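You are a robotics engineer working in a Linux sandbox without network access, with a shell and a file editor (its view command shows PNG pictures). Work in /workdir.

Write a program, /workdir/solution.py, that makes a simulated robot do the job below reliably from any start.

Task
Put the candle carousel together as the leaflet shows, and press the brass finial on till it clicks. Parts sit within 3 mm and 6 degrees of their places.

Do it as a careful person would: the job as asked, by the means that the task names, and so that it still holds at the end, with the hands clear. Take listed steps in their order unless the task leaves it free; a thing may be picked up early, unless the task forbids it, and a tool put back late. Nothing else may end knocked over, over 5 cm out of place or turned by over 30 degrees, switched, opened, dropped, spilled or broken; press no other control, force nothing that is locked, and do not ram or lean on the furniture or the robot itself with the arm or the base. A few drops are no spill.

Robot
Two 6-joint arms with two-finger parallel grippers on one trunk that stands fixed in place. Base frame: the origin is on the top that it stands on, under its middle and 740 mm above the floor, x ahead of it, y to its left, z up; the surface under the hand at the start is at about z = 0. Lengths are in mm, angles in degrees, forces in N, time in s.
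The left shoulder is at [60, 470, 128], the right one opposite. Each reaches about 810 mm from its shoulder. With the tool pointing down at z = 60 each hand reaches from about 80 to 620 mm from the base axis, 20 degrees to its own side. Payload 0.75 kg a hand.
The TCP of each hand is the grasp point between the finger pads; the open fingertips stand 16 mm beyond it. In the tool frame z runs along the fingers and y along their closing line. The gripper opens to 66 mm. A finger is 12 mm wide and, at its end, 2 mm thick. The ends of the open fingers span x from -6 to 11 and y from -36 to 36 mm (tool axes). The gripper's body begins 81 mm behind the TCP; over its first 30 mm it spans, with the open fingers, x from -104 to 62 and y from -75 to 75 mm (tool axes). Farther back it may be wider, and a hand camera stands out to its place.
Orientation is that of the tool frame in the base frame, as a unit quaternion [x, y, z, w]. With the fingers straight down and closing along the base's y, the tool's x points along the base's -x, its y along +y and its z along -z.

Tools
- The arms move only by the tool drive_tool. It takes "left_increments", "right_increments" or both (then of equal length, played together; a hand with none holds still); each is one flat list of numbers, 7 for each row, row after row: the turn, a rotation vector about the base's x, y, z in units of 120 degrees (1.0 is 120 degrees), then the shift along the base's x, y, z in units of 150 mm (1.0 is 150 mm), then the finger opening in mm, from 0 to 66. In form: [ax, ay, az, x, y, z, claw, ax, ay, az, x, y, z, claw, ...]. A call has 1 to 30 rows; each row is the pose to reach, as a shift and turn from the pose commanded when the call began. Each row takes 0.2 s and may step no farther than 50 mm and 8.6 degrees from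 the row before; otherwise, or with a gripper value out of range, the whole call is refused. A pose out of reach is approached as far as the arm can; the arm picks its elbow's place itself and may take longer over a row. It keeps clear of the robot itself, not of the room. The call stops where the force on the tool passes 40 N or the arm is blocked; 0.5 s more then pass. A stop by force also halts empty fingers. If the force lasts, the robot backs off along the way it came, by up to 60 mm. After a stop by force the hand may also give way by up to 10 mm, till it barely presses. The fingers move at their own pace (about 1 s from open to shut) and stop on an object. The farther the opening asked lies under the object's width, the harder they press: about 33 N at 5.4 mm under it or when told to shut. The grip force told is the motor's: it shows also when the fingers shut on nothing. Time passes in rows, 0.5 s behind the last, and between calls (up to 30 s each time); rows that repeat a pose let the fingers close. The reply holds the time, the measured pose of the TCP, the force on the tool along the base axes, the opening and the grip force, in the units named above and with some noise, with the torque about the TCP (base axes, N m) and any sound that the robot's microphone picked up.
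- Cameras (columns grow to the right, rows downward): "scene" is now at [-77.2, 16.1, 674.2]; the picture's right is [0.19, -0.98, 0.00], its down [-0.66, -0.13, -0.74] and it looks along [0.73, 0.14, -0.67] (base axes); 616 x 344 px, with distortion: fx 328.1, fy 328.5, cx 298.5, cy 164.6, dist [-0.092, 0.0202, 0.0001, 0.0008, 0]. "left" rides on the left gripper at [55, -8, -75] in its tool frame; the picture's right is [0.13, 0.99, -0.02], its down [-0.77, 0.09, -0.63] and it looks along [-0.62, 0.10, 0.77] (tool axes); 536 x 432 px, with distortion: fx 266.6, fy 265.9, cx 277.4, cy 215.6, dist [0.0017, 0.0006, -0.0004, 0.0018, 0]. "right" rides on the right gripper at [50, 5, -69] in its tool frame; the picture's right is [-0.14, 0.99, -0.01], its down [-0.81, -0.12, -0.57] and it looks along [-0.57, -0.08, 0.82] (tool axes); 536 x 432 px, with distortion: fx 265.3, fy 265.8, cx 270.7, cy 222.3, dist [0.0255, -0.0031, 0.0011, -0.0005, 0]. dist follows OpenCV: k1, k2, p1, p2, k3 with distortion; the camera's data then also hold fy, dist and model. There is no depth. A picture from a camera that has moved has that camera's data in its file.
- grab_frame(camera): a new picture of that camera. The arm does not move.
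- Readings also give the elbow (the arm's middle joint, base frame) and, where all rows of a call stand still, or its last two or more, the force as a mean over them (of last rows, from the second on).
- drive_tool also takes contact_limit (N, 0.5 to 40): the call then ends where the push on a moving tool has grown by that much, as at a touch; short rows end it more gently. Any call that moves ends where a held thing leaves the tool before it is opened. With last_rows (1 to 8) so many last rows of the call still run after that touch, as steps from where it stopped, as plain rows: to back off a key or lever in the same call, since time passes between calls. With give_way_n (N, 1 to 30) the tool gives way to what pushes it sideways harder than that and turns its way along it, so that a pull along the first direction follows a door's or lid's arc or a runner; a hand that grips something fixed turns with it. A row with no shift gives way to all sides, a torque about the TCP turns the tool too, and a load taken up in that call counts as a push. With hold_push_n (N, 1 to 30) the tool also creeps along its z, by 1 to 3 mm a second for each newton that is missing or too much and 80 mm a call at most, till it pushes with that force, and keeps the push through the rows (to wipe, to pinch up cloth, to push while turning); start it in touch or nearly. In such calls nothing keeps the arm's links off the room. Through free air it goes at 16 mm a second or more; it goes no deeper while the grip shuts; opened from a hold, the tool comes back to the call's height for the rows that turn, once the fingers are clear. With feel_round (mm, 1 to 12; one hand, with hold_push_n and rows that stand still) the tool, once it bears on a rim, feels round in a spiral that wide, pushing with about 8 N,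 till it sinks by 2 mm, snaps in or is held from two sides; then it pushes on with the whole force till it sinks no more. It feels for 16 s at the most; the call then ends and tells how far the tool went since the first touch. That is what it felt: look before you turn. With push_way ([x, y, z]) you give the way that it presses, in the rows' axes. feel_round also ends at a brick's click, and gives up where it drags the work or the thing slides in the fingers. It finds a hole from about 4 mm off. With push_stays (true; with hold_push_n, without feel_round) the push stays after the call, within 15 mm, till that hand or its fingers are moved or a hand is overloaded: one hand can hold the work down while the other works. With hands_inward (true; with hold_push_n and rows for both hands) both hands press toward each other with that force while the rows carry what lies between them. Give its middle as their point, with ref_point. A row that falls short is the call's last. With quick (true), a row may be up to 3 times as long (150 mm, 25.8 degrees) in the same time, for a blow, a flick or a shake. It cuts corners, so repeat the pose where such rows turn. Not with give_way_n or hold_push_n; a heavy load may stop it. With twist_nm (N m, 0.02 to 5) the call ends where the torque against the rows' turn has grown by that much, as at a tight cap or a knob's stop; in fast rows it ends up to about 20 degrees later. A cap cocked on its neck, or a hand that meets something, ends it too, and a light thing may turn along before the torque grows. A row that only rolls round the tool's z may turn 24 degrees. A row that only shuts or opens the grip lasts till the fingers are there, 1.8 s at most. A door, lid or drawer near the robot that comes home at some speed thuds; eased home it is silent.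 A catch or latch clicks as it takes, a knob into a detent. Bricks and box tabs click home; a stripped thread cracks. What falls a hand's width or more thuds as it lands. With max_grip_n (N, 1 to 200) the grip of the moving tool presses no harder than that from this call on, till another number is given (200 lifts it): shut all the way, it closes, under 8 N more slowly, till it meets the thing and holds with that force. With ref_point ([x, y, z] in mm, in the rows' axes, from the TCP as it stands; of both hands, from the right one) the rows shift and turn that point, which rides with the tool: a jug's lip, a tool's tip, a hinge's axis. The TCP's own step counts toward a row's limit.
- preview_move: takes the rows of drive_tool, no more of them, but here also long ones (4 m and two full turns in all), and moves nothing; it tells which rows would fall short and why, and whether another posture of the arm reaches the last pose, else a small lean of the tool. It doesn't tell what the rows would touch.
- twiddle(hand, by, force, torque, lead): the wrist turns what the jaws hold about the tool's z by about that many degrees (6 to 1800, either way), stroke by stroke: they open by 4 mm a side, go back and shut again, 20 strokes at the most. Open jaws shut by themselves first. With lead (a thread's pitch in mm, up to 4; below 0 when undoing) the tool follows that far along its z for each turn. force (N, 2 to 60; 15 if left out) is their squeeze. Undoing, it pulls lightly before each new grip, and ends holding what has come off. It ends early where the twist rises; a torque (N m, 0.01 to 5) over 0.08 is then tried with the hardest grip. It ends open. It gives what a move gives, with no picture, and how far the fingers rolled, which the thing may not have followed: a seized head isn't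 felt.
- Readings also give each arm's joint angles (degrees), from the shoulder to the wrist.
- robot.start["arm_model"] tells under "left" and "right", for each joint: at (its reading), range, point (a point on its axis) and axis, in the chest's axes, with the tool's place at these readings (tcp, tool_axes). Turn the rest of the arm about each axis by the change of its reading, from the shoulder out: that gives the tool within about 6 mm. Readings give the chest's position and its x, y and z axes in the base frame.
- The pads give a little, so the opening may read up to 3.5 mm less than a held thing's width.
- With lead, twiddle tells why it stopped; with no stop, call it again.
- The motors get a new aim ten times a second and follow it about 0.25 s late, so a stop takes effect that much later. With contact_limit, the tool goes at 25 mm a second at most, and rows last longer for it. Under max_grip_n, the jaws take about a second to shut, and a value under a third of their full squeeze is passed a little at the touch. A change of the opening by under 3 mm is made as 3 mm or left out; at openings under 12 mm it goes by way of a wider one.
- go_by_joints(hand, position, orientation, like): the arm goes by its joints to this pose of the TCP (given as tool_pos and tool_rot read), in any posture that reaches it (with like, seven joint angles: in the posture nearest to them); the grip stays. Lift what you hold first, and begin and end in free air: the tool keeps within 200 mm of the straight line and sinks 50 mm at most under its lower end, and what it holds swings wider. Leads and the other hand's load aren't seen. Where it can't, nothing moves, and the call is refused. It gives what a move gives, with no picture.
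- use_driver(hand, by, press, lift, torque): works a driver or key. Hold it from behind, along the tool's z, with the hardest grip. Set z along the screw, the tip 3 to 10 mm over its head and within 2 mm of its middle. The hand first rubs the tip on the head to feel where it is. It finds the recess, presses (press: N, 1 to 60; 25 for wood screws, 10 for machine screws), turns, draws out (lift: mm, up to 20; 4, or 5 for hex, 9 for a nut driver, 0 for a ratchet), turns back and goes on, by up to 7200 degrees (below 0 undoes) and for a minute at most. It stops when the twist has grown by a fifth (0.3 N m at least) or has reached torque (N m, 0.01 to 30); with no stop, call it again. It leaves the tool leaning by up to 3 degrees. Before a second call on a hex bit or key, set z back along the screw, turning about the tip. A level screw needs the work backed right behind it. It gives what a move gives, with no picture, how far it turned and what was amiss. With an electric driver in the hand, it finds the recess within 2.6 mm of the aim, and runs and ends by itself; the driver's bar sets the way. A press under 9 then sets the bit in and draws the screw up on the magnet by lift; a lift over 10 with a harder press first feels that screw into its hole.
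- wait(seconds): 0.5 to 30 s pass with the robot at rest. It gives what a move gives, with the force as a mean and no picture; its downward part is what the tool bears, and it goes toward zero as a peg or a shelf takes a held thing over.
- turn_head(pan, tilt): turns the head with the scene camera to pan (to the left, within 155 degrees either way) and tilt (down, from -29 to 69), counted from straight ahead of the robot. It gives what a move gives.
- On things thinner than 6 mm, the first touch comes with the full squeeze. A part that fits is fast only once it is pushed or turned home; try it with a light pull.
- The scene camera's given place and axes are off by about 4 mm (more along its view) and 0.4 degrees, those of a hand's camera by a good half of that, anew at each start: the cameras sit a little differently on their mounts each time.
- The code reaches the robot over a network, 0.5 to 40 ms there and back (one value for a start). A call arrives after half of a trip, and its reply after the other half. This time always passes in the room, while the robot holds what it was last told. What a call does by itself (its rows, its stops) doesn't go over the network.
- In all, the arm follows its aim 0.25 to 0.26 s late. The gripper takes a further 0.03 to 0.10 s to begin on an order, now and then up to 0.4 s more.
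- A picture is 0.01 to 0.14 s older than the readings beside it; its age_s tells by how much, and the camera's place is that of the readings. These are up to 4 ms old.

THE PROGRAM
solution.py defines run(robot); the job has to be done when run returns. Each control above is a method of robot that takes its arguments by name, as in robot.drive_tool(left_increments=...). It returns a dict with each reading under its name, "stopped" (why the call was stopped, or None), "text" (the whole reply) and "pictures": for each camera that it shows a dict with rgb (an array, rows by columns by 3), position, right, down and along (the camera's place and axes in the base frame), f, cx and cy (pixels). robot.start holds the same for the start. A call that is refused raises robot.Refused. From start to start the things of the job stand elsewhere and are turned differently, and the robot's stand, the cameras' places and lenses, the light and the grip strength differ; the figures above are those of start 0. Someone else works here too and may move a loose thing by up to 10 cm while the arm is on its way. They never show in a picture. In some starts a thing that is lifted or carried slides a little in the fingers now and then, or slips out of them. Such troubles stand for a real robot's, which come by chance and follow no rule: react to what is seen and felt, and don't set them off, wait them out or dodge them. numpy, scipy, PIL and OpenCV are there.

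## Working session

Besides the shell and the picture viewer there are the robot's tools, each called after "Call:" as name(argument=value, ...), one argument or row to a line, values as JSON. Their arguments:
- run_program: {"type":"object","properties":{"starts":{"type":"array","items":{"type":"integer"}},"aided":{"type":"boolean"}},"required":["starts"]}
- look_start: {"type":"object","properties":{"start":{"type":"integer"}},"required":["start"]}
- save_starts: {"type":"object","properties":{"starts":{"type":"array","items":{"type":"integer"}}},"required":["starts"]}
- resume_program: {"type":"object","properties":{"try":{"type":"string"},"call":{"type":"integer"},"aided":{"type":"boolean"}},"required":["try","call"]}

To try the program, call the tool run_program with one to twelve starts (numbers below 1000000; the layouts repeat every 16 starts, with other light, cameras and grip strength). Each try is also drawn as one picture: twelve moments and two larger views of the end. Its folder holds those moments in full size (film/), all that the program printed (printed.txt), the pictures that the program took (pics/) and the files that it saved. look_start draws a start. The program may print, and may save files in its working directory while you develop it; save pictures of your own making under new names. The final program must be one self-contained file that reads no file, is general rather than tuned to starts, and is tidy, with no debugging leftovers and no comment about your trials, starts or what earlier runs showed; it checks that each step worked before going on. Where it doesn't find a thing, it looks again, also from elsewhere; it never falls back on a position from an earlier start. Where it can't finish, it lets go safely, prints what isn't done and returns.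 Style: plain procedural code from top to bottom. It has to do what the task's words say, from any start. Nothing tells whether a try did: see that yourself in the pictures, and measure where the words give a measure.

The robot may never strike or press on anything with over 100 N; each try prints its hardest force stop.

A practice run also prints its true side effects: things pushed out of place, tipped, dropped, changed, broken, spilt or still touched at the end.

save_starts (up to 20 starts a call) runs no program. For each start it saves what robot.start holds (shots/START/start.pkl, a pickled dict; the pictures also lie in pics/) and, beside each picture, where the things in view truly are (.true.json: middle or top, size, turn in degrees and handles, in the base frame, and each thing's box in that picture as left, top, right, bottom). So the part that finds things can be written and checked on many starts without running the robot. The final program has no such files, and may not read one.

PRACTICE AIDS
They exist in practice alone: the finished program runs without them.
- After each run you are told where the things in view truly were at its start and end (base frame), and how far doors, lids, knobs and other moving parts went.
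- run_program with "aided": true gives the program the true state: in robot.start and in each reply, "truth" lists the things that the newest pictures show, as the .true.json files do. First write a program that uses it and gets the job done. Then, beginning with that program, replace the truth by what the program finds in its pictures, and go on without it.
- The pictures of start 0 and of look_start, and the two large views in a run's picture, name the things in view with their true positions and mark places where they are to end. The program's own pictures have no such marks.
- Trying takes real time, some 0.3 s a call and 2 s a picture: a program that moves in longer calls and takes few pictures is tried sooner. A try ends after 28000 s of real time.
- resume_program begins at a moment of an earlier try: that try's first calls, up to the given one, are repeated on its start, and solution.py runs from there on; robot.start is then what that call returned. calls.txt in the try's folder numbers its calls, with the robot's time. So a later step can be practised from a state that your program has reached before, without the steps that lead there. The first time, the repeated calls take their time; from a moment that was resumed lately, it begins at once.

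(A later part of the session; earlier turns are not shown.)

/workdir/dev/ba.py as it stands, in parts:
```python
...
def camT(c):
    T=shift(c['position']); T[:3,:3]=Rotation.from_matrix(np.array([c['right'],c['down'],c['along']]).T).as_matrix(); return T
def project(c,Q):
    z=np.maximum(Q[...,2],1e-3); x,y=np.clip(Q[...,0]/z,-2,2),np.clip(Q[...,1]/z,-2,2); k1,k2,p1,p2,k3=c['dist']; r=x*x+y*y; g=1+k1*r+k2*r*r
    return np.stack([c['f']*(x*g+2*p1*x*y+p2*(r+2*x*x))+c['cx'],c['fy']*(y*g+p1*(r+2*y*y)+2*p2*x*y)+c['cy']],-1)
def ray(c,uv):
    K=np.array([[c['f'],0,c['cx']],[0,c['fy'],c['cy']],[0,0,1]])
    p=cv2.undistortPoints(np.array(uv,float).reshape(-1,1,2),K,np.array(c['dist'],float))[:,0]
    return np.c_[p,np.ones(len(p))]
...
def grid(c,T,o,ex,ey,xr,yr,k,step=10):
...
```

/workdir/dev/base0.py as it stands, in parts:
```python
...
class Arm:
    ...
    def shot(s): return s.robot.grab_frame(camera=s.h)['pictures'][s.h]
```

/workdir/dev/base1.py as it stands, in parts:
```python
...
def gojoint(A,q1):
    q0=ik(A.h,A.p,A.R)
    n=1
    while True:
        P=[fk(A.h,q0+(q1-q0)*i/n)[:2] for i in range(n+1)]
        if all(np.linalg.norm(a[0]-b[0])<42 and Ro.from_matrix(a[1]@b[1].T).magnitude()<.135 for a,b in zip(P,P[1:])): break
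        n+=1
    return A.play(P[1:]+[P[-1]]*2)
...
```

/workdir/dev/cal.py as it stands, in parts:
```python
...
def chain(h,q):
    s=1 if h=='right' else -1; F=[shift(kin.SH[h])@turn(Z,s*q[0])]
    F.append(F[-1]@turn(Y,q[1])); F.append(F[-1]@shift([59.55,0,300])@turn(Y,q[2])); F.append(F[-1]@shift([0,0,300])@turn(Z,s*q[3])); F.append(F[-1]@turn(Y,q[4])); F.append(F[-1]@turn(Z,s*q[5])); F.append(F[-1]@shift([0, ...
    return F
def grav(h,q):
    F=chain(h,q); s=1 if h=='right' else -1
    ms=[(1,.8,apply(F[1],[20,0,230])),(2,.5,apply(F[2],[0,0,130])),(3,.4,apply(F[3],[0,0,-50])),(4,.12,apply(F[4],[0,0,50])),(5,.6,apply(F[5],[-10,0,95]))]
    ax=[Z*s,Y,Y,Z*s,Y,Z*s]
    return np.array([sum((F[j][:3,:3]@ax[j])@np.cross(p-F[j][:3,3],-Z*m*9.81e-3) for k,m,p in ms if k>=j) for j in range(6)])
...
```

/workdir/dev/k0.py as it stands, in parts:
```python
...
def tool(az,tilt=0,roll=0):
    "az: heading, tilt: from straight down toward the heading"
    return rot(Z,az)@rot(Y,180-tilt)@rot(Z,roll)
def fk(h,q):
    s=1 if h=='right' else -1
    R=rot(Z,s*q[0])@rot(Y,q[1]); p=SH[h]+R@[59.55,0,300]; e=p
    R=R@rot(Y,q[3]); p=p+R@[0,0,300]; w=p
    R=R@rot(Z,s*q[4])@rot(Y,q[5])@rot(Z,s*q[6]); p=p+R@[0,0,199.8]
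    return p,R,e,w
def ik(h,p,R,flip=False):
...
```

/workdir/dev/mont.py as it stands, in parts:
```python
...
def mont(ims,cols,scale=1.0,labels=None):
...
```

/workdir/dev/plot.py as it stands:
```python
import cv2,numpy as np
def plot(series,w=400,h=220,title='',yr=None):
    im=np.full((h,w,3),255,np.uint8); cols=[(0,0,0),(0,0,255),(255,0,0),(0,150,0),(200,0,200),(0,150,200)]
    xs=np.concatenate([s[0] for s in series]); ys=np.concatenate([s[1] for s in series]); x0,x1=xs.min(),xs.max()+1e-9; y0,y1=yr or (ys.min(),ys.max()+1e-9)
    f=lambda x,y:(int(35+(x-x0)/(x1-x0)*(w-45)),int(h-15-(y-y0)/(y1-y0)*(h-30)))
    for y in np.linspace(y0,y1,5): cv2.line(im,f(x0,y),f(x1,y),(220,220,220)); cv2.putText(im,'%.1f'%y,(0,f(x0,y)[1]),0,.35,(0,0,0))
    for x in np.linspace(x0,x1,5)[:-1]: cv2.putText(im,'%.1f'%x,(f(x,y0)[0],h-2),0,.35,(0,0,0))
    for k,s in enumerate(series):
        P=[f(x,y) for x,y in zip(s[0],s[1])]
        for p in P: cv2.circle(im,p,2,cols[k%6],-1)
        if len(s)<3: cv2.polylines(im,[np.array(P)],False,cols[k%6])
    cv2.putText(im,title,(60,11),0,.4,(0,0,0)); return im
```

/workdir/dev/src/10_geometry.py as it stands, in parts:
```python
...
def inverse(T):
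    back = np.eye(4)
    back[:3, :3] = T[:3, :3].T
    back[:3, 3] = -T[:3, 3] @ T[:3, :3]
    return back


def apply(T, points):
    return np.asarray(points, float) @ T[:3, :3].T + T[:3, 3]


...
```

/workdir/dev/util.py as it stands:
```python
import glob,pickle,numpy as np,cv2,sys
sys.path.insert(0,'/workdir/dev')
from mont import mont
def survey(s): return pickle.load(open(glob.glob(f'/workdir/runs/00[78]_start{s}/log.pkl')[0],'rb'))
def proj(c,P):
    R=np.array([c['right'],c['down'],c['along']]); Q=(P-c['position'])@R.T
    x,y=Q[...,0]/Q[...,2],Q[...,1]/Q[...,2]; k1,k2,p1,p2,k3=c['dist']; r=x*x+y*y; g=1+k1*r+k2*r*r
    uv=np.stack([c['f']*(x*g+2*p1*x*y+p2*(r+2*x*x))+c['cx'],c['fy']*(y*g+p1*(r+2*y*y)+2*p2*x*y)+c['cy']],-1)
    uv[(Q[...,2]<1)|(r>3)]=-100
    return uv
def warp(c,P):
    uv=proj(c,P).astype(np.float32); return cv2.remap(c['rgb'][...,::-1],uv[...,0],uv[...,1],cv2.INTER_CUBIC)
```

View /workdir/tmp/a.png

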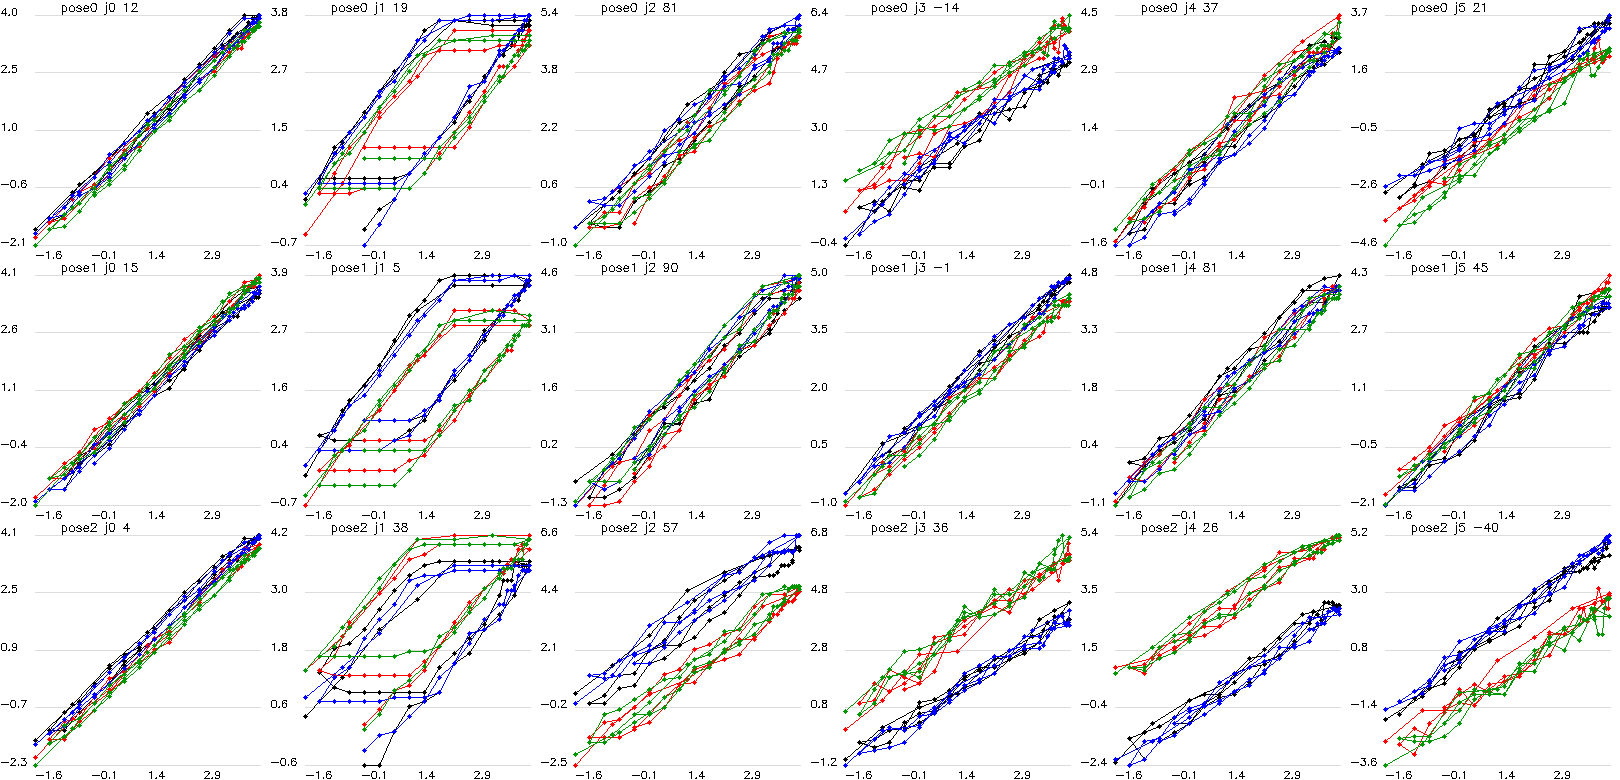

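```bash
cd /workdir && cat > tmp/v.py <<'E'
import sys; sys.path.insert(0,'/workdir/dev')
from ba import *; from plot import plot; import kin
np.set_printoptions(precision=2,suppress=True,linewidth=160)
def Q(h,r): return np.delete(kin.ik(h,r[h+'_tool_pos'],Rotation.from_quat(r[h+'_tool_rot']).as_matrix()),2)
ims=[]
for k in range(3):
  for j in range(6):
    S=[]
    for s in (0,):
        L=pickle.load(open(f'runs/010_start{s}/log.pkl','rb'))
        for h in ('left','right'):
            E=[e for e in L if e[0]=='s%d'%k]; c=np.array([e[1][h] for e in E]); q=np.array([Q(h,e[2]) for e in E])
            S.append((c[:,j]-c[0,j],q[:,j]-c[:,j]))
    ims.append(plot(S,270,260,f'pose{k} j{j} {c[0,j]:.0f}'))
cv2.imwrite('tmp/a.png',mont(ims,6))
for e in L[36:60]: print(e[0],e[1]['left'][0].round(2),e[2]['t'],e[2]['left_tool_pos'],e[2]['left_tool_rot'],Q('left',e[2]),e[2]['left_elbow'],e[2]['left_contact_force'])
E
python tmp/v.py
```

```text
s0 15.29 36.6 [613.7, 345.6, 139.9] [-0.013, 0.952, -0.024, 0.305] [ 14.95  21.36  84.78 -10.34  39.21  22.5 ] [219.0, 427.1, 386.0] [1.6, 0.0, 1.6]
s0 15.69 37.3 [610.1, 342.6, 133.2] [-0.012, 0.955, -0.023, 0.296] [ 15.36  21.68  85.18 -10.33  39.62  22.78] [220.1, 426.1, 385.0] [1.6, 0.7, 2.3]
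s0 16.09 38.0 [605.5, 338.4, 124.1] [-0.015, 0.959, -0.027, 0.283] [15.72 22.16 85.65 -9.44 40.05 22.99] [222.1, 424.0, 383.0] [-1.0, 0.5, 0.5]
s0 16.19 38.8 [603.7, 337.2, 122.2] [-0.017, 0.959, -0.027, 0.281] [15.93 22.11 86.02 -9.64 39.99 23.58] [222.1, 424.0, 383.0] [1.8, 0.1, 2.6]
s0 16.29 39.5 [603.0, 336.2, 119.5] [-0.016, 0.96, -0.026, 0.277] [16.05 22.41 85.91 -9.61 40.29 23.55] [223.0, 423.1, 383.1] [-0.6, 0.8, 1.9]
s0 16.39 40.2 [602.3, 335.6, 118.9] [-0.019, 0.961, -0.029, 0.276] [16.04 22.37 86.06 -9.2  40.22 23.67] [223.0, 423.1, 383.1] [1.0, -0.7, 1.8]
s0 16.49 40.9 [602.1, 335.1, 117.1] [-0.019, 0.961, -0.029, 0.274] [16.08 22.56 86.04 -9.13 40.27 23.68] [223.9, 423.0, 382.0] [0.6, -0.1, 1.8]
s0 16.59 41.6 [600.7, 333.5, 115.9] [-0.019, 0.962, -0.028, 0.272] [16.34 22.59 86.13 -9.37 40.46 24.06] [222.9, 422.1, 382.0] [1.1, -0.2, 2.4]
s0 16.69 42.3 [599.4, 333.7, 113.0] [-0.021, 0.963, -0.028, 0.267] [16.32 22.77 86.21 -9.15 40.76 24.14] [223.9, 422.1, 380.9] [-0.3, 0.6, 1.5]
s0 16.69 43.0 [599.3, 333.4, 113.0] [-0.02, 0.963, -0.028, 0.266] [16.33 22.81 86.1  -9.04 40.91 23.95] [223.9, 422.1, 380.9] [-0.8, 0.8, 1.5]
s0 16.69 43.8 [599.3, 333.4, 112.9] [-0.02, 0.963, -0.028, 0.266] [16.33 22.82 86.11 -9.04 40.9  23.96] [223.9, 422.1, 380.9] [-1.1, 1.0, 1.8]
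s0 16.69 44.5 [599.3, 333.4, 112.9] [-0.02, 0.963, -0.028, 0.266] [16.33 22.82 86.11 -9.04 40.9  23.96] [223.9, 422.1, 380.9] [-0.4, 0.2, 1.7]
s0 16.74 45.2 [599.1, 332.8, 113.2] [-0.02, 0.963, -0.028, 0.266] [16.41 22.8  86.09 -9.09 40.95 24.06] [223.9, 422.1, 380.9] [0.9, -0.2, 1.5]
s0 16.79 45.9 [598.3, 333.1, 111.5] [-0.02, 0.964, -0.027, 0.265] [16.43 22.82 86.33 -9.24 40.86 24.19] [223.9, 422.1, 380.9] [1.4, -0.4, 3.7]
s0 16.84 46.6 [597.2, 331.8, 110.9] [-0.022, 0.964, -0.03, 0.263] [16.49 22.78 86.46 -8.78 40.88 24.22] [224.3, 421.0, 381.0] [1.3, 0.3, 1.8]
s0 16.89 47.3 [596.4, 331.8, 109.6] [-0.022, 0.964, -0.03, 0.261] [16.49 22.81 86.59 -8.68 40.92 24.17] [224.3, 421.0, 381.0] [1.5, -1.0, 3.4]
s0 15.89 48.1 [602.2, 339.2, 113.2] [-0.014, 0.962, -0.024, 0.272] [15.71 22.78 86.35 -9.37 40.08 22.9 ] [225.2, 423.7, 381.0] [-3.0, 0.8, -1.0]
s0 14.89 48.9 [612.6, 349.0, 122.8] [-0.011, 0.957, -0.018, 0.289] [ 14.63  22.84  85.07 -10.22  39.43  21.95] [226.0, 427.0, 381.1] [-2.6, 0.6, -2.3]
s0 13.89 49.6 [620.5, 356.6, 136.7] [-0.004, 0.951, -0.011, 0.31] [ 13.92  22.2   84.3  -11.46  38.55  21.13] [224.2, 430.1, 383.1] [-0.4, -1.0, -2.7]
s0 12.89 50.3 [630.7, 367.7, 155.8] [0.001, 0.942, -0.005, 0.335] [ 12.71  21.46  82.96 -12.2   37.65  19.71] [220.9, 434.0, 384.9] [-1.0, -0.6, -2.4]
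s0 11.89 51.0 [638.2, 377.5, 176.1] [0.003, 0.933, 0.001, 0.359] [ 11.75  20.46  81.83 -13.11  36.94  18.96] [217.1, 437.1, 388.0] [-1.1, -0.2, -2.7]
s0 10.89 51.9 [645.4, 387.5, 196.9] [0.009, 0.922, 0.011, 0.387] [ 10.89  19.41  81.03 -14.74  35.54  18.33] [213.0, 441.0, 390.9] [0.4, -0.6, -3.4]
wait 10.89 62.4 [645.4, 387.5, 197.1] [0.009, 0.922, 0.011, 0.387] [ 10.89  19.4   81.   -14.73  35.57  18.32] [213.0, 441.0, 390.9] [-0.7, 0.7, -2.8]
start 14.16 68.3 [451.1, 375.6, 191.3] [0.259, 0.966, 0.004, 0.028] [ 13.76   6.38  89.12  -0.39  81.28 -16.21] [150.0, 448.0, 420.0] [6.2, -2.2, 0.4]
```

View /workdir/tmp/a.png

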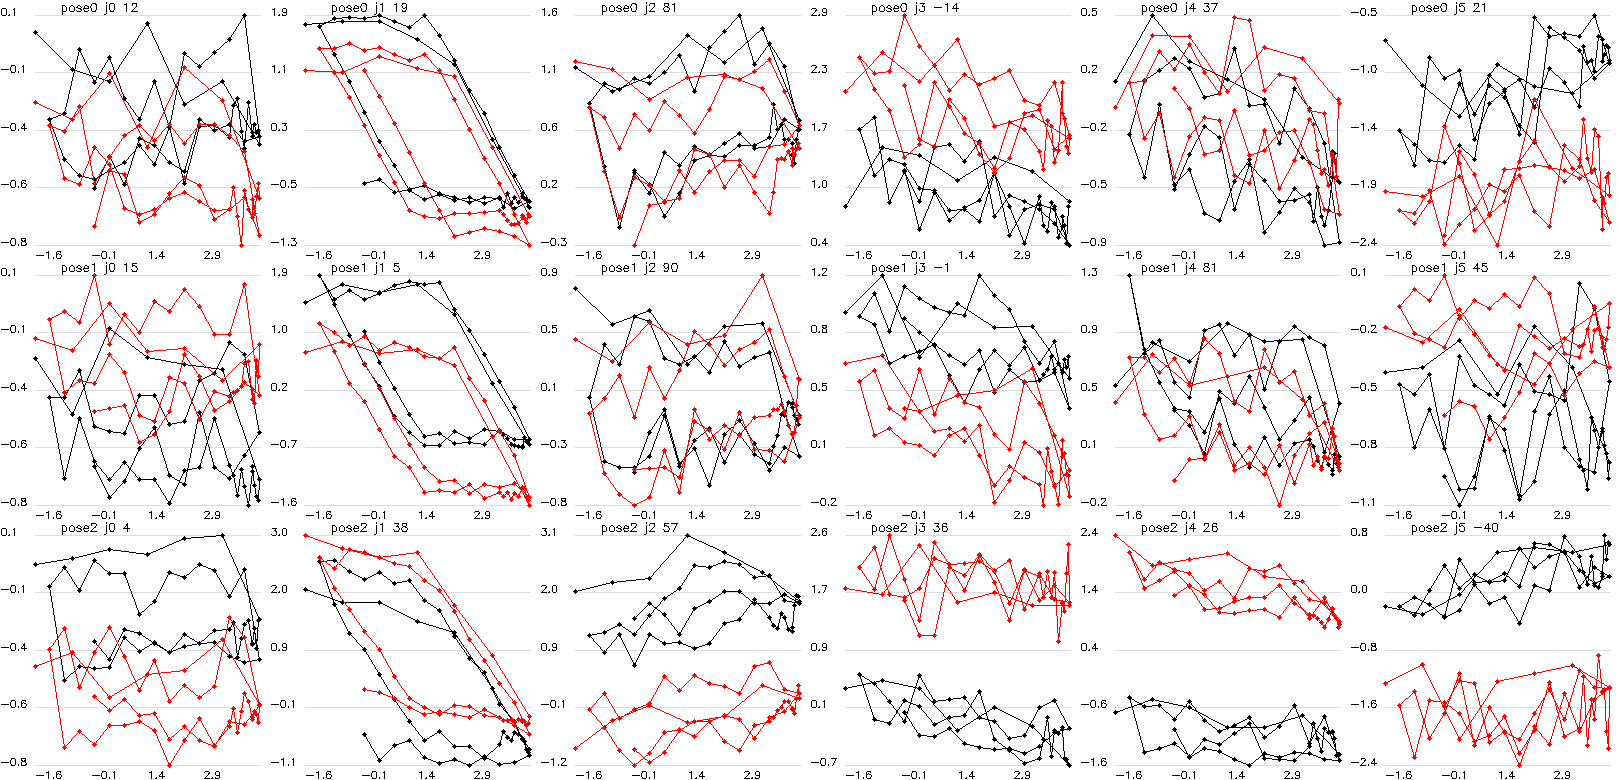

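```bash
cd /workdir && cat > tmp/e1.py <<'E'

import pickle
def q7(q): return np.insert(q,2,0)
def run(robot):
    h='left'; a=Arm(robot,h)
    log=[]
    def one(Q,name,pic=True,hold=0,**kw):
        p,R=fk(h,q7(Q))[:2]
        row=np.r_[Ro.from_matrix(R@a.R.T).as_rotvec(degrees=True)/120,(p-a.p)/150]; a.p,a.R=p,R
        r=robot.drive_tool(left_increments=[float(v) for v in np.r_[row,66]]*(1+hold),**kw); log.append((name,Q.copy(),{k:v for k,v in r.items() if k!='pictures'},a.shot() if pic else None))
    q=ik(h,[520,300,200],tool(-10,20,0)); gojoint(a,q); Q=np.delete(q,2)
    Q=Q+3; one(Q,'start',hold=2)
    for j in (0,2):
        for k in range(14):
            Q=Q+np.eye(6)[j]*.08; one(Q,'j%d'%j,hold=2)
    for k in range(8):
        Q=Q+.001; one(Q,'tiny',hold=2)
    for k in range(10):
        Q=Q+np.eye(6)[0]*.08; one(Q,'cl',False,contact_limit=20)
    for k in range(10):
        Q=Q+np.eye(6)[0]*.08; p,R=fk(h,q7(Q))[:2]
        r=robot.go_by_joints(hand=h,position=[float(v) for v in p],orientation=[float(v) for v in Ro.from_matrix(R).as_quat()]); log.append(('gbj',Q.copy(),r,None))
    print(robot.preview_move(left_increments=[0,0,0,0,0,.1,66])['text'])
    pickle.dump(log,open('log.pkl','wb'))
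E
cat dev/k0.py dev/base0.py dev/base1.py tmp/e1.py > solution.py
```

```text
(no output)
```

Call:
run_program(
  starts=[0],
  aided=true,
)

```text
start 0: the program crashed; ended at 2 s after 2 calls; force stops 0; side effects: none; picture: runs/011_start0/film.png
truly, at the start (base frame, mm): carousel base middle [446.0, 33.0, 20.0], turned 76.0 degrees; turned pillar middle [379.0, -348.0, 68.0], turned 94.0 degrees; little candle middle [439.0, -344.0, 40.0], turned 94.0 degrees; turned pillar middle [375.0, -293.0, 68.0], turned 94.0 degrees; little candle middle [435.0, -288.0, 40.0], turned 94.0 degrees; turned pillar middle [371.0, -237.0, 68.0], turned 94.0 degrees; little candle middle [431.0, -233.0, 40.0], turned 94.0 degrees; turned pillar middle [367.0, -182.0, 68.0], turned 94.0 degrees; little candle middle [427.0, -177.0, 40.0], turned -101.0 degrees; spindle turntable middle [553.0, -315.0, 77.0], turned 94.0 degrees; top cross middle [544.0, -195.0, 20.0], turned 94.0 degrees; little fir tree middle [462.0, 463.0, 32.0], turned 28.0 degrees; toadstool middle [418.0, 491.0, 24.0], turned 0.0 degrees; vane hub middle [637.0, 465.0, 7.0], turned -41.0 degrees; carousel vane middle [444.0, 209.0, 26.0], turned 177.0 degrees; carousel vane middle [447.0, 266.0, 26.0], turned 177.0 degrees
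truly, at the end (base frame, mm): carousel base middle [446.0, 33.0, 20.0], turned 76.0 degrees; turned pillar middle [379.0, -348.0, 68.0], turned 94.0 degrees; little candle middle [439.0, -344.0, 40.0], turned 94.0 degrees; turned pillar middle [375.0, -293.0, 68.0], turned 94.0 degrees; little candle middle [435.0, -288.0, 40.0], turned 94.0 degrees; turned pillar middle [371.0, -237.0, 68.0], turned 94.0 degrees; little candle middle [431.0, -233.0, 40.0], turned 94.0 degrees; turned pillar middle [367.0, -182.0, 68.0], turned 94.0 degrees; little candle middle [427.0, -177.0, 40.0], turned -101.0 degrees; spindle turntable middle [553.0, -315.0, 77.0], turned 94.0 degrees; top cross middle [544.0, -195.0, 20.0], turned 94.0 degrees; little fir tree middle [462.0, 463.0, 32.0], turned 28.0 degrees; toadstool middle [418.0, 491.0, 24.0], turned 0.0 degrees; vane hub middle [637.0, 465.0, 7.0], turned -41.0 degrees; carousel vane middle [444.0, 209.0, 26.0], turned 177.0 degrees; carousel vane middle [447.0, 266.0, 26.0], turned 177.0 degrees
Traceback (most recent call last):
  File "solution.py", line 101, in run
    Q=Q+3; one(Q,'start',hold=2)
           ~~~^^^^^^^^^^^^^^^^^^
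  File "solution.py", line 99, in one
    r=robot.drive_tool(left_increments=[float(v) for v in np.r_[row,66]]*(1+hold),**kw); log.append((name,Q.copy(),{k:v for k,v in r.items() if k!='pictures'},a.shot() if pic else None))
Refused: row 1 steps farther than a row can; nothing moved
```

```bash
cd /workdir && cat > tmp/v.py <<'E'
import sys; sys.path.insert(0,'/workdir/dev')
from ba import *; import kin
np.set_printoptions(precision=2,suppress=True,linewidth=200)
def Q(h,r): return np.delete(kin.ik(h,r[h+'_tool_pos'],Rotation.from_quat(r[h+'_tool_rot']).as_matrix()),2)
L=pickle.load(open(glob.glob('runs/*_start0/log.pkl') and sorted(glob.glob('runs/*_start0/log.pkl'))[-1],'rb'))
c0=L[0][3]; g0=cv2.cvtColor(c0['rgb'],cv2.COLOR_RGB2GRAY); m=np.zeros_like(g0); m[20:150,100:450]=255
p0=cv2.goodFeaturesToTrack(g0,60,.02,8,mask=m)
T0=camT(c0); d=ray(c0,p0)@T0[:3,:3].T; P=T0[:3,3]+d*((20-T0[2,3])/d[:,2])[:,None]
for e in L:
    s=''
    if e[3]:
        p1=cv2.calcOpticalFlowPyrLK(g0,cv2.cvtColor(e[3]['rgb'],cv2.COLOR_RGB2GRAY),p0,None)[0]
        s=(np.median((p1-p0)[:,0],0),np.median(project(c0,apply(inverse(camT(e[3])),P))-p1[:,0],0))
    print(e[0],np.array(e[2]['left_tool_pos'])-kin.fk('left',np.insert(e[1],2,0))[0],np.delete(e[2]['left_joint angles'],2),*s)
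E
python tmp/v.py
```

```text
Traceback (most recent call last):
  File "/workdir/tmp/v.py", line 6, in <module>
    c0=L[0][3]; g0=cv2.cvtColor(c0['rgb'],cv2.COLOR_RGB2GRAY); m=np.zeros_like(g0); m[20:150,100:450]=255
       ~~~~^^^
IndexError: tuple index out of range
```

```bash
cd /workdir && sed -i "s/    Q=Q+3; one(Q,'start',hold=2)/    Q=Q+1.5; gojoint(a,q7(Q)); Q=Q+1.5; one(Q,'start',hold=2)/" tmp/e1.py && cat dev/k0.py dev/base0.py dev/base1.py tmp/e1.py > solution.py
```

```text
(no output)
```

Call:
run_program(
  starts=[0],
  aided=true,
)

```text
start 0: the program ran to its end; ended at 59 s after 97 calls; force stops 0; side effects: none; picture: runs/012_start0/film.png
truly, at the start (base frame, mm): carousel base middle [446.0, 33.0, 20.0], turned 76.0 degrees; turned pillar middle [379.0, -348.0, 68.0], turned 94.0 degrees; little candle middle [439.0, -344.0, 40.0], turned 94.0 degrees; turned pillar middle [375.0, -293.0, 68.0], turned 94.0 degrees; little candle middle [435.0, -288.0, 40.0], turned 94.0 degrees; turned pillar middle [371.0, -237.0, 68.0], turned 94.0 degrees; little candle middle [431.0, -233.0, 40.0], turned 94.0 degrees; turned pillar middle [367.0, -182.0, 68.0], turned 94.0 degrees; little candle middle [427.0, -177.0, 40.0], turned -101.0 degrees; spindle turntable middle [553.0, -315.0, 77.0], turned 94.0 degrees; top cross middle [544.0, -195.0, 20.0], turned 94.0 degrees; little fir tree middle [462.0, 463.0, 32.0], turned 28.0 degrees; toadstool middle [418.0, 491.0, 24.0], turned 0.0 degrees; vane hub middle [637.0, 465.0, 7.0], turned -41.0 degrees; carousel vane middle [444.0, 209.0, 26.0], turned 177.0 degrees; carousel vane middle [447.0, 266.0, 26.0], turned 177.0 degrees
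truly, at the end (base frame, mm): carousel base middle [446.0, 33.0, 20.0], turned 76.0 degrees; turned pillar middle [379.0, -348.0, 68.0], turned 94.0 degrees; little candle middle [439.0, -344.0, 40.0], turned 94.0 degrees; turned pillar middle [375.0, -293.0, 68.0], turned 94.0 degrees; little candle middle [435.0, -288.0, 40.0], turned 94.0 degrees; turned pillar middle [371.0, -237.0, 68.0], turned 94.0 degrees; little candle middle [431.0, -233.0, 40.0], turned 94.0 degrees; turned pillar middle [367.0, -182.0, 68.0], turned 94.0 degrees; little candle middle [427.0, -177.0, 40.0], turned -101.0 degrees; spindle turntable middle [553.0, -315.0, 77.0], turned 94.0 degrees; top cross middle [544.0, -195.0, 20.0], turned 94.0 degrees; little fir tree middle [462.0, 463.0, 32.0], turned 28.0 degrees; toadstool middle [418.0, 491.0, 24.0], turned 0.0 degrees; vane hub middle [637.0, 465.0, 7.0], turned -41.0 degrees; carousel vane middle [444.0, 209.0, 26.0], turned 177.0 degrees; carousel vane middle [447.0, 266.0, 26.0], turned 177.0 degrees
every row is in reach
```

```bash
cd /workdir && python tmp/v.py
```

```text
start [-0.24  2.71  5.58] [24.4 14.7 84.6 -0.8 69.3 15.3] [0. 0.] [-0.  0.]
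j0 [-0.46  2.01  5.28] [24.6 14.8 84.6 -0.8 69.3 15.3] [1.9  0.86] [0.39 0.61]
j0 [-0.19  2.41  4.58] [24.6 14.8 84.6 -0.8 69.3 15.3] [2.18 1.94] [0.2  0.22]
j0 [-0.62  1.7   4.58] [24.8 14.8 84.6 -0.8 69.4 15.5] [3.92 3.4 ] [-0.13  0.16]
j0 [-0.64  2.4   3.98] [24.8 14.9 84.6 -0.8 69.5 15.4] [3.4  4.34] [0.23 0.29]
j0 [-0.87  2.6   3.68] [24.8 14.9 84.6 -0.8 69.5 15.4] [4.3  5.11] [0.14 0.17]
j0 [-0.99  2.39  3.68] [24.9 14.9 84.6 -0.8 69.5 15.4] [5.24 5.24] [0.16 0.31]
j0 [-1.22  1.79  3.38] [25.1 14.9 84.6 -0.8 69.5 15.4] [7.09 6.25] [0.24 0.13]
j0 [-0.94  2.39  3.38] [25.1 14.9 84.6 -0.8 69.5 15.4] [7.09 6.14] [0.19 0.34]
j0 [-0.66  2.98  3.38] [25.1 14.9 84.6 -0.8 69.5 15.4] [7.07 6.07] [0.26 0.43]
j0 [-0.88  2.28  3.48] [25.3 14.9 84.6 -0.8 69.5 15.5] [9.2  7.08] [0.06 0.07]
j0 [-1.1   1.77  3.58] [25.4 14.9 84.6 -0.8 69.5 15.7] [10.68  7.8 ] [-0.23  0.18]
j0 [-1.42  1.36  3.48] [25.6 14.9 84.6 -0.9 69.5 15.6] [11.53  8.44] [-0.23  0.15]
j0 [-1.14  1.96  3.48] [25.6 14.9 84.6 -0.9 69.5 15.6] [11.49  7.84] [0.09 0.45]
j0 [-1.46  1.45  3.68] [25.8 14.9 84.6 -1.  69.5 15.6] [13.19  8.78] [-0.75 -0.24]
j2 [-1.15  1.3   4.14] [25.8 14.9 84.6 -1.  69.5 15.6] [13.2   8.65] [-0.73 -0.21]
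j2 [-1.84  1.05  2.8 ] [25.9 14.9 84.9 -1.  69.4 15.6] [13.08 11.52] [0.01 0.17]
j2 [-2.22 -0.1   3.07] [25.8 14.9 84.9 -0.6 69.4 15.6] [14.74 13.52] [-0.08 -0.76]
j2 [-2.01  0.24  2.83] [25.8 14.9 85.  -0.6 69.4 15.6] [14.91 13.79] [-0.08 -0.03]
j2 [-2.6   1.19  1.99] [25.8 14.9 85.3 -0.8 69.4 15.6] [11.86 16.98] [-0.14 -0.19]
j2 [-2.29  1.04  2.45] [25.8 14.9 85.3 -0.8 69.4 15.6] [11.86 16.12] [0.04 0.16]
j2 [-1.97  0.88  2.91] [25.8 14.9 85.3 -0.9 69.4 15.6] [11.84 17.08] [-0.14 -0.24]
j2 [-2.86  1.33  1.07] [25.8 15.  85.5 -0.9 69.5 15.6] [10.2  22.82] [-0.02 -0.95]
j2 [-2.54  1.18  1.53] [25.8 15.  85.5 -0.9 69.5 15.6] [10.52 21.42] [ 0.01 -0.45]
j2 [-2.23  1.02  1.99] [25.8 15.  85.5 -0.9 69.5 15.6] [10.52 20.81] [ 0.09 -0.26]
j2 [-1.91  0.87  2.35] [25.8 15.  85.5 -0.9 69.5 15.6] [10.55 21.01] [ 0.06 -0.46]
j2 [-1.59  0.71  2.81] [25.8 15.  85.5 -0.9 69.5 15.6] [10.09 19.42] [0.09 0.25]
j2 [-1.58  0.76  2.87] [25.8 15.  85.6 -0.9 69.5 15.6] [10.18 22.14] [-0.03 -0.44]
j2 [-1.96  0.8   1.62] [25.8 15.  85.9 -0.9 69.4 15.6] [ 9.3  25.21] [ 0.13 -0.23]
tiny [-1.95  0.81  1.64] [25.8 15.  85.9 -0.9 69.4 15.6] [ 9.12 24.36] [ 0.36 -0.01]
tiny [-1.93  0.81  1.65] [25.8 15.  85.9 -0.9 69.4 15.6] [ 9.11 24.35] [ 0.31 -0.05]
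tiny [-1.92  0.82  1.67] [25.8 15.  85.9 -0.9 69.4 15.6] [ 9.09 25.24] [ 0.12 -0.26]
tiny [-1.91  0.83  1.68] [25.8 15.  85.9 -0.9 69.4 15.6] [ 9.19 24.24] [ 0.27 -0.05]
tiny [-1.9   0.83  1.69] [25.8 15.  85.9 -0.9 69.4 15.6] [ 9.29 25.29] [ 0.15 -0.21]
tiny [-1.89  0.84  1.71] [25.8 15.  85.9 -0.9 69.4 15.6] [ 8.98 26.5 ] [ 0.12 -1.09]
tiny [-1.87  0.85  1.72] [25.8 15.  85.9 -0.9 69.4 15.6] [ 9.1  24.45] [ 0.29 -0.1 ]
tiny [-1.86  0.86  1.64] [25.8 15.  85.9 -0.9 69.4 15.6] [ 9.03 25.86] [ 0.24 -0.85]
cl [-1.58  1.44  1.74] [25.8 15.  85.9 -0.9 69.4 15.6]
cl [-1.3   2.03  1.74] [25.8 15.  85.9 -0.9 69.4 15.6]
cl [-1.02  2.61  1.64] [25.8 15.  85.9 -0.9 69.4 15.6]
cl [-1.34  2.7   1.54] [26.  15.  85.9 -1.  69.4 15.6]
cl [-1.55  2.39  1.74] [26.1 15.  85.9 -1.1 69.4 15.6]
cl [-1.27  2.97  1.74] [26.1 15.  85.9 -1.1 69.4 15.6]
cl [-1.18  2.85  1.64] [26.3 15.  85.9 -1.1 69.4 15.6]
cl [-1.3   2.64  1.64] [26.4 15.  85.9 -1.1 69.4 15.7]
cl [-1.51  2.42  1.64] [26.5 15.  85.9 -1.1 69.4 15.8]
cl [-1.32  2.91  1.64] [26.5 15.  85.9 -1.1 69.4 15.6]
gbj [-1.83  2.29 -4.26] [26.8 15.8 85.9 -1.4 69.6 15.9]
gbj [-1.85  2.37 -4.86] [26.9 15.9 85.9 -1.5 69.6 16. ]
gbj [-1.76  2.45 -4.86] [27.  15.9 85.9 -1.6 69.6 16.1]
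gbj [-1.46  3.03 -4.86] [27.  15.9 85.9 -1.6 69.6 15.9]
gbj [-1.37  2.72 -5.76] [27.1 16.  85.9 -1.5 69.6 15.9]
gbj [-1.48  2.7  -5.66] [27.2 16.  85.9 -1.5 69.6 15.9]
gbj [-1.39  2.68 -5.76] [27.3 16.  85.9 -1.5 69.6 15.9]
gbj [-1.19  3.16 -5.86] [27.3 16.  85.9 -1.5 69.6 15.9]
gbj [-1.5   2.94 -5.86] [27.4 16.  85.9 -1.5 69.6 16. ]
gbj [-1.7   2.31 -5.66] [27.6 16.  85.9 -1.5 69.6 16.1]
```

```bash
cd /workdir && cat > tmp/v.py <<'E'
import sys; sys.path.insert(0,'/workdir/dev')
from ba import *; import kin
np.set_printoptions(precision=2,suppress=True,linewidth=200)
L=pickle.load(open('runs/012_start0/log.pkl','rb'))
L=[e for e in L if e[3]]
for a,e in zip(L,L[1:]):
    c0=a[3]; g0=cv2.cvtColor(c0['rgb'],cv2.COLOR_RGB2GRAY); m=np.zeros_like(g0); m[20:140,100:450]=255
    p0=cv2.goodFeaturesToTrack(g0,60,.02,8,mask=m)
    T0=camT(c0); d=ray(c0,p0)@T0[:3,:3].T; P=T0[:3,3]+d*((20-T0[2,3])/d[:,2])[:,None]
    p1=cv2.calcOpticalFlowPyrLK(g0,cv2.cvtColor(e[3]['rgb'],cv2.COLOR_RGB2GRAY),p0,None)[0]
    if e[0]=='tiny' or L.index(a)<0 if False else e[0]!='j0': print(e[0],np.median((p1-p0)[:,0],0),np.median(project(c0,apply(inverse(camT(e[3])),P))-p1[:,0],0),e[3]['position'],e[3]['along'],e[3]['age_s'])
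E
python tmp/v.py
```

```text
j2 [-0.01 -0.03] [0.   0.04] [415.2 276.5 221. ] [ 0.76 -0.07 -0.65] 0.017
j2 [-0.35  3.01] [0.71 0.28] [414.1 276.  219.6] [ 0.76 -0.07 -0.65] 0.045
j2 [2.5  2.03] [-0.44 -0.97] [414.  275.6 219.6] [ 0.76 -0.07 -0.65] 0.039
j2 [-0.18  0.33] [-0.36  1.17] [413.6 275.8 219.1] [ 0.76 -0.07 -0.65] 0.024
j2 [-2.91  3.12] [ 0.26 -0.42] [413.  276.6 217.8] [ 0.75 -0.07 -0.65] 0.018
j2 [-0.05 -0.42] [0.03 0.42] [413.  276.6 217.8] [ 0.75 -0.06 -0.65] 0.046
j2 [0.04 0.49] [-0.05 -0.49] [413.  276.6 217.8] [ 0.75 -0.06 -0.65] 0.041
j2 [-1.27  5.36] [-0.32 -1.  ] [412.4 277.1 216.3] [ 0.75 -0.06 -0.66] 0.035
j2 [-0.06 -0.35] [0.06 0.35] [412.4 277.1 216.3] [ 0.75 -0.06 -0.66] 0.03
j2 [-0.11 -0.23] [0.11 0.23] [412.4 277.1 216.3] [ 0.75 -0.06 -0.66] 0.025
j2 [0.05 0.13] [-0.05 -0.13] [412.4 277.1 216.3] [ 0.75 -0.06 -0.66] 0.042
j2 [-0.3  -0.42] [0.3  0.42] [412.4 277.1 216.3] [ 0.75 -0.06 -0.66] 0.027
j2 [-0.15  1.47] [-0.19 -0.53] [412.2 277.2 215.9] [ 0.75 -0.06 -0.66] 0.022
j2 [-0.99  3.13] [0.13 0.05] [411.4 277.5 214.2] [ 0.75 -0.06 -0.66] 0.016
tiny [-0.26 -0.2 ] [0.26 0.2 ] [411.4 277.5 214.2] [ 0.75 -0.06 -0.66] 0.044
tiny [0.02 0.03] [-0.02 -0.03] [411.4 277.5 214.2] [ 0.75 -0.06 -0.66] 0.039
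tiny [0.06 0.08] [-0.06 -0.08] [411.4 277.5 214.2] [ 0.75 -0.06 -0.66] 0.023
tiny [-0.16 -0.07] [0.16 0.08] [411.4 277.5 214.2] [ 0.75 -0.06 -0.66] 0.041
tiny [0.14 0.16] [-0.14 -0.16] [411.4 277.5 214.2] [ 0.75 -0.06 -0.66] 0.026
tiny [0.53 0.48] [-0.53 -0.48] [411.4 277.5 214.2] [ 0.75 -0.06 -0.66] 0.02
tiny [-0.38 -0.61] [0.38 0.61] [411.4 277.5 214.2] [ 0.75 -0.06 -0.66] 0.048
tiny [0.24 0.38] [-0.24 -0.37] [411.4 277.5 214.2] [ 0.75 -0.06 -0.66] 0.043
```

```bash
cd /workdir && cat > tmp/v.py <<'E'
import sys; sys.path.insert(0,'/workdir/dev')
from ba import *; from plot import plot; import kin
np.set_printoptions(precision=2,suppress=True,linewidth=200)
def Q(h,r): return np.delete(kin.ik(h,r[h+'_tool_pos'],Rotation.from_quat(r[h+'_tool_rot']).as_matrix()),2)
for k in range(3):
    for s in (0,14):
        L=pickle.load(open(f'runs/010_start{s}/log.pkl','rb'))
        for h in ('left','right'):
            E=[e for e in L if e[0]=='s%d'%k]; c=np.array([e[1][h] for e in E]); q=np.array([Q(h,e[2]) for e in E]); d=q-c
            a,b=d[1:10],d[29:38]; assert np.allclose(c[1:10],c[29:38])
            dt=lambda a:a-np.c_[np.arange(9),np.ones(9)]@np.polyfit(np.arange(9),a,1)
            a,b=dt(a),dt(b)
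            print(k,s,h,'sd',np.r_[a,b].std(0),'corr',(a*b).mean(0)/a.std(0)/b.std(0))
E
python tmp/v.py; sed -n 1,12p runs/012_start0/calls.txt | cut -c1-300; ls runs/012_start0
```

```text
0 0 left sd [0.06 0.13 0.1  0.19 0.13 0.24] corr [ 0.47  0.12 -0.3   0.41 -0.37  0.11]
0 0 right sd [0.05 0.24 0.14 0.24 0.14 0.17] corr [ 0.66  0.74 -0.16  0.33 -0.53  0.47]
0 14 left sd [0.06 0.13 0.18 0.21 0.15 0.23] corr [-0.1  -0.52 -0.34 -0.37  0.33 -0.62]
0 14 right sd [0.06 0.21 0.11 0.2  0.11 0.23] corr [ 0.28  0.72  0.52  0.22  0.36 -0.17]
1 0 left sd [0.09 0.23 0.15 0.09 0.13 0.2 ] corr [-0.11  0.88  0.27 -0.23  0.11  0.55]
1 0 right sd [0.08 0.22 0.15 0.11 0.13 0.1 ] corr [0.44 0.85 0.52 0.35 0.14 0.55]
1 14 left sd [0.06 0.18 0.09 0.08 0.12 0.14] corr [-0.2   0.91  0.46 -0.05  0.08 -0.28]
1 14 right sd [0.07 0.18 0.11 0.12 0.11 0.09] corr [-0.42  0.44 -0.44 -0.41 -0.26 -0.41]
2 0 left sd [0.04 0.18 0.19 0.16 0.16 0.25] corr [ 0.57 -0.35  0.2  -0.21 -0.48  0.11]
2 0 right sd [0.05 0.16 0.2  0.32 0.16 0.33] corr [ 0.55  0.73  0.03 -0.1   0.13  0.04]
2 14 left sd [0.05 0.2  0.14 0.19 0.16 0.2 ] corr [-0.4   0.1   0.07 -0.06 -0.2  -0.08]
2 14 right sd [0.05 0.15 0.17 0.43 0.16 0.39] corr [-0.15 -0.1   0.02  0.16  0.57  0.17]
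1 2.3 s drive_tool
2 3.5 s drive_tool
3 4.6 s drive_tool
4 4.6 s grab_frame
5 5.7 s drive_tool
6 5.7 s grab_frame
7 6.8 s drive_tool
8 6.8 s grab_frame
9 8.0 s drive_tool
10 8.0 s grab_frame
11 9.1 s drive_tool
12 9.1 s grab_frame
calls.txt
film
film.png
log.pkl
pics
printed.txt
solution.py
```

```bash
cd /workdir
cat > tmp/v.py <<'E'
import sys; sys.path.insert(0,'/workdir/dev')
from cal import *
CAL,V=pickle.load(open('/workdir/tmp/views.pkl','rb'))
def toolT(s,h,r):
    M,x=CAL[s,h]; q=np.delete(kin.ik(h,r[h+'_tool_pos'],Rotation.from_quat(r[h+'_tool_rot']).as_matrix()),2); g=grav(h,q)
    return chain(h,q+x[:6]+x[6:12]*g+x[12:18]*np.tanh(g/.05))[-1]
ims=[];lab=[]
for c in V:
    if c['name']=='grip' and c['s']==15:
        T=inverse(c['W'])@toolT(c['s'],'left',c['r']); e=inverse(T)[:3,3]; print(c['id'],e.round(),c['r']['left_finger_gap'])
        ims.append(grid(c,T,(0,0,0),X if abs(e[1])>abs(e[0]) else Y,-Z,(-125,125),(-30,260),1.6,20)); lab.append(str(e.round()))
cv2.imwrite('tmp/a.png',mont(ims,4,1,lab))
E
python tmp/v.py
```

```text
15c67 [  -6. -282.  -83.] 66.0
15c68 [-203. -195.  -86.] 66.0
15c69 [-281.    7.  -87.] 66.0
15c70 [-192.  201.  -91.] 66.0
15c71 [ 192. -202. -115.] 66.0
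15c72 [ 278.   -9. -111.] 66.0
15c73 [203. 190. -96.] 66.0
```

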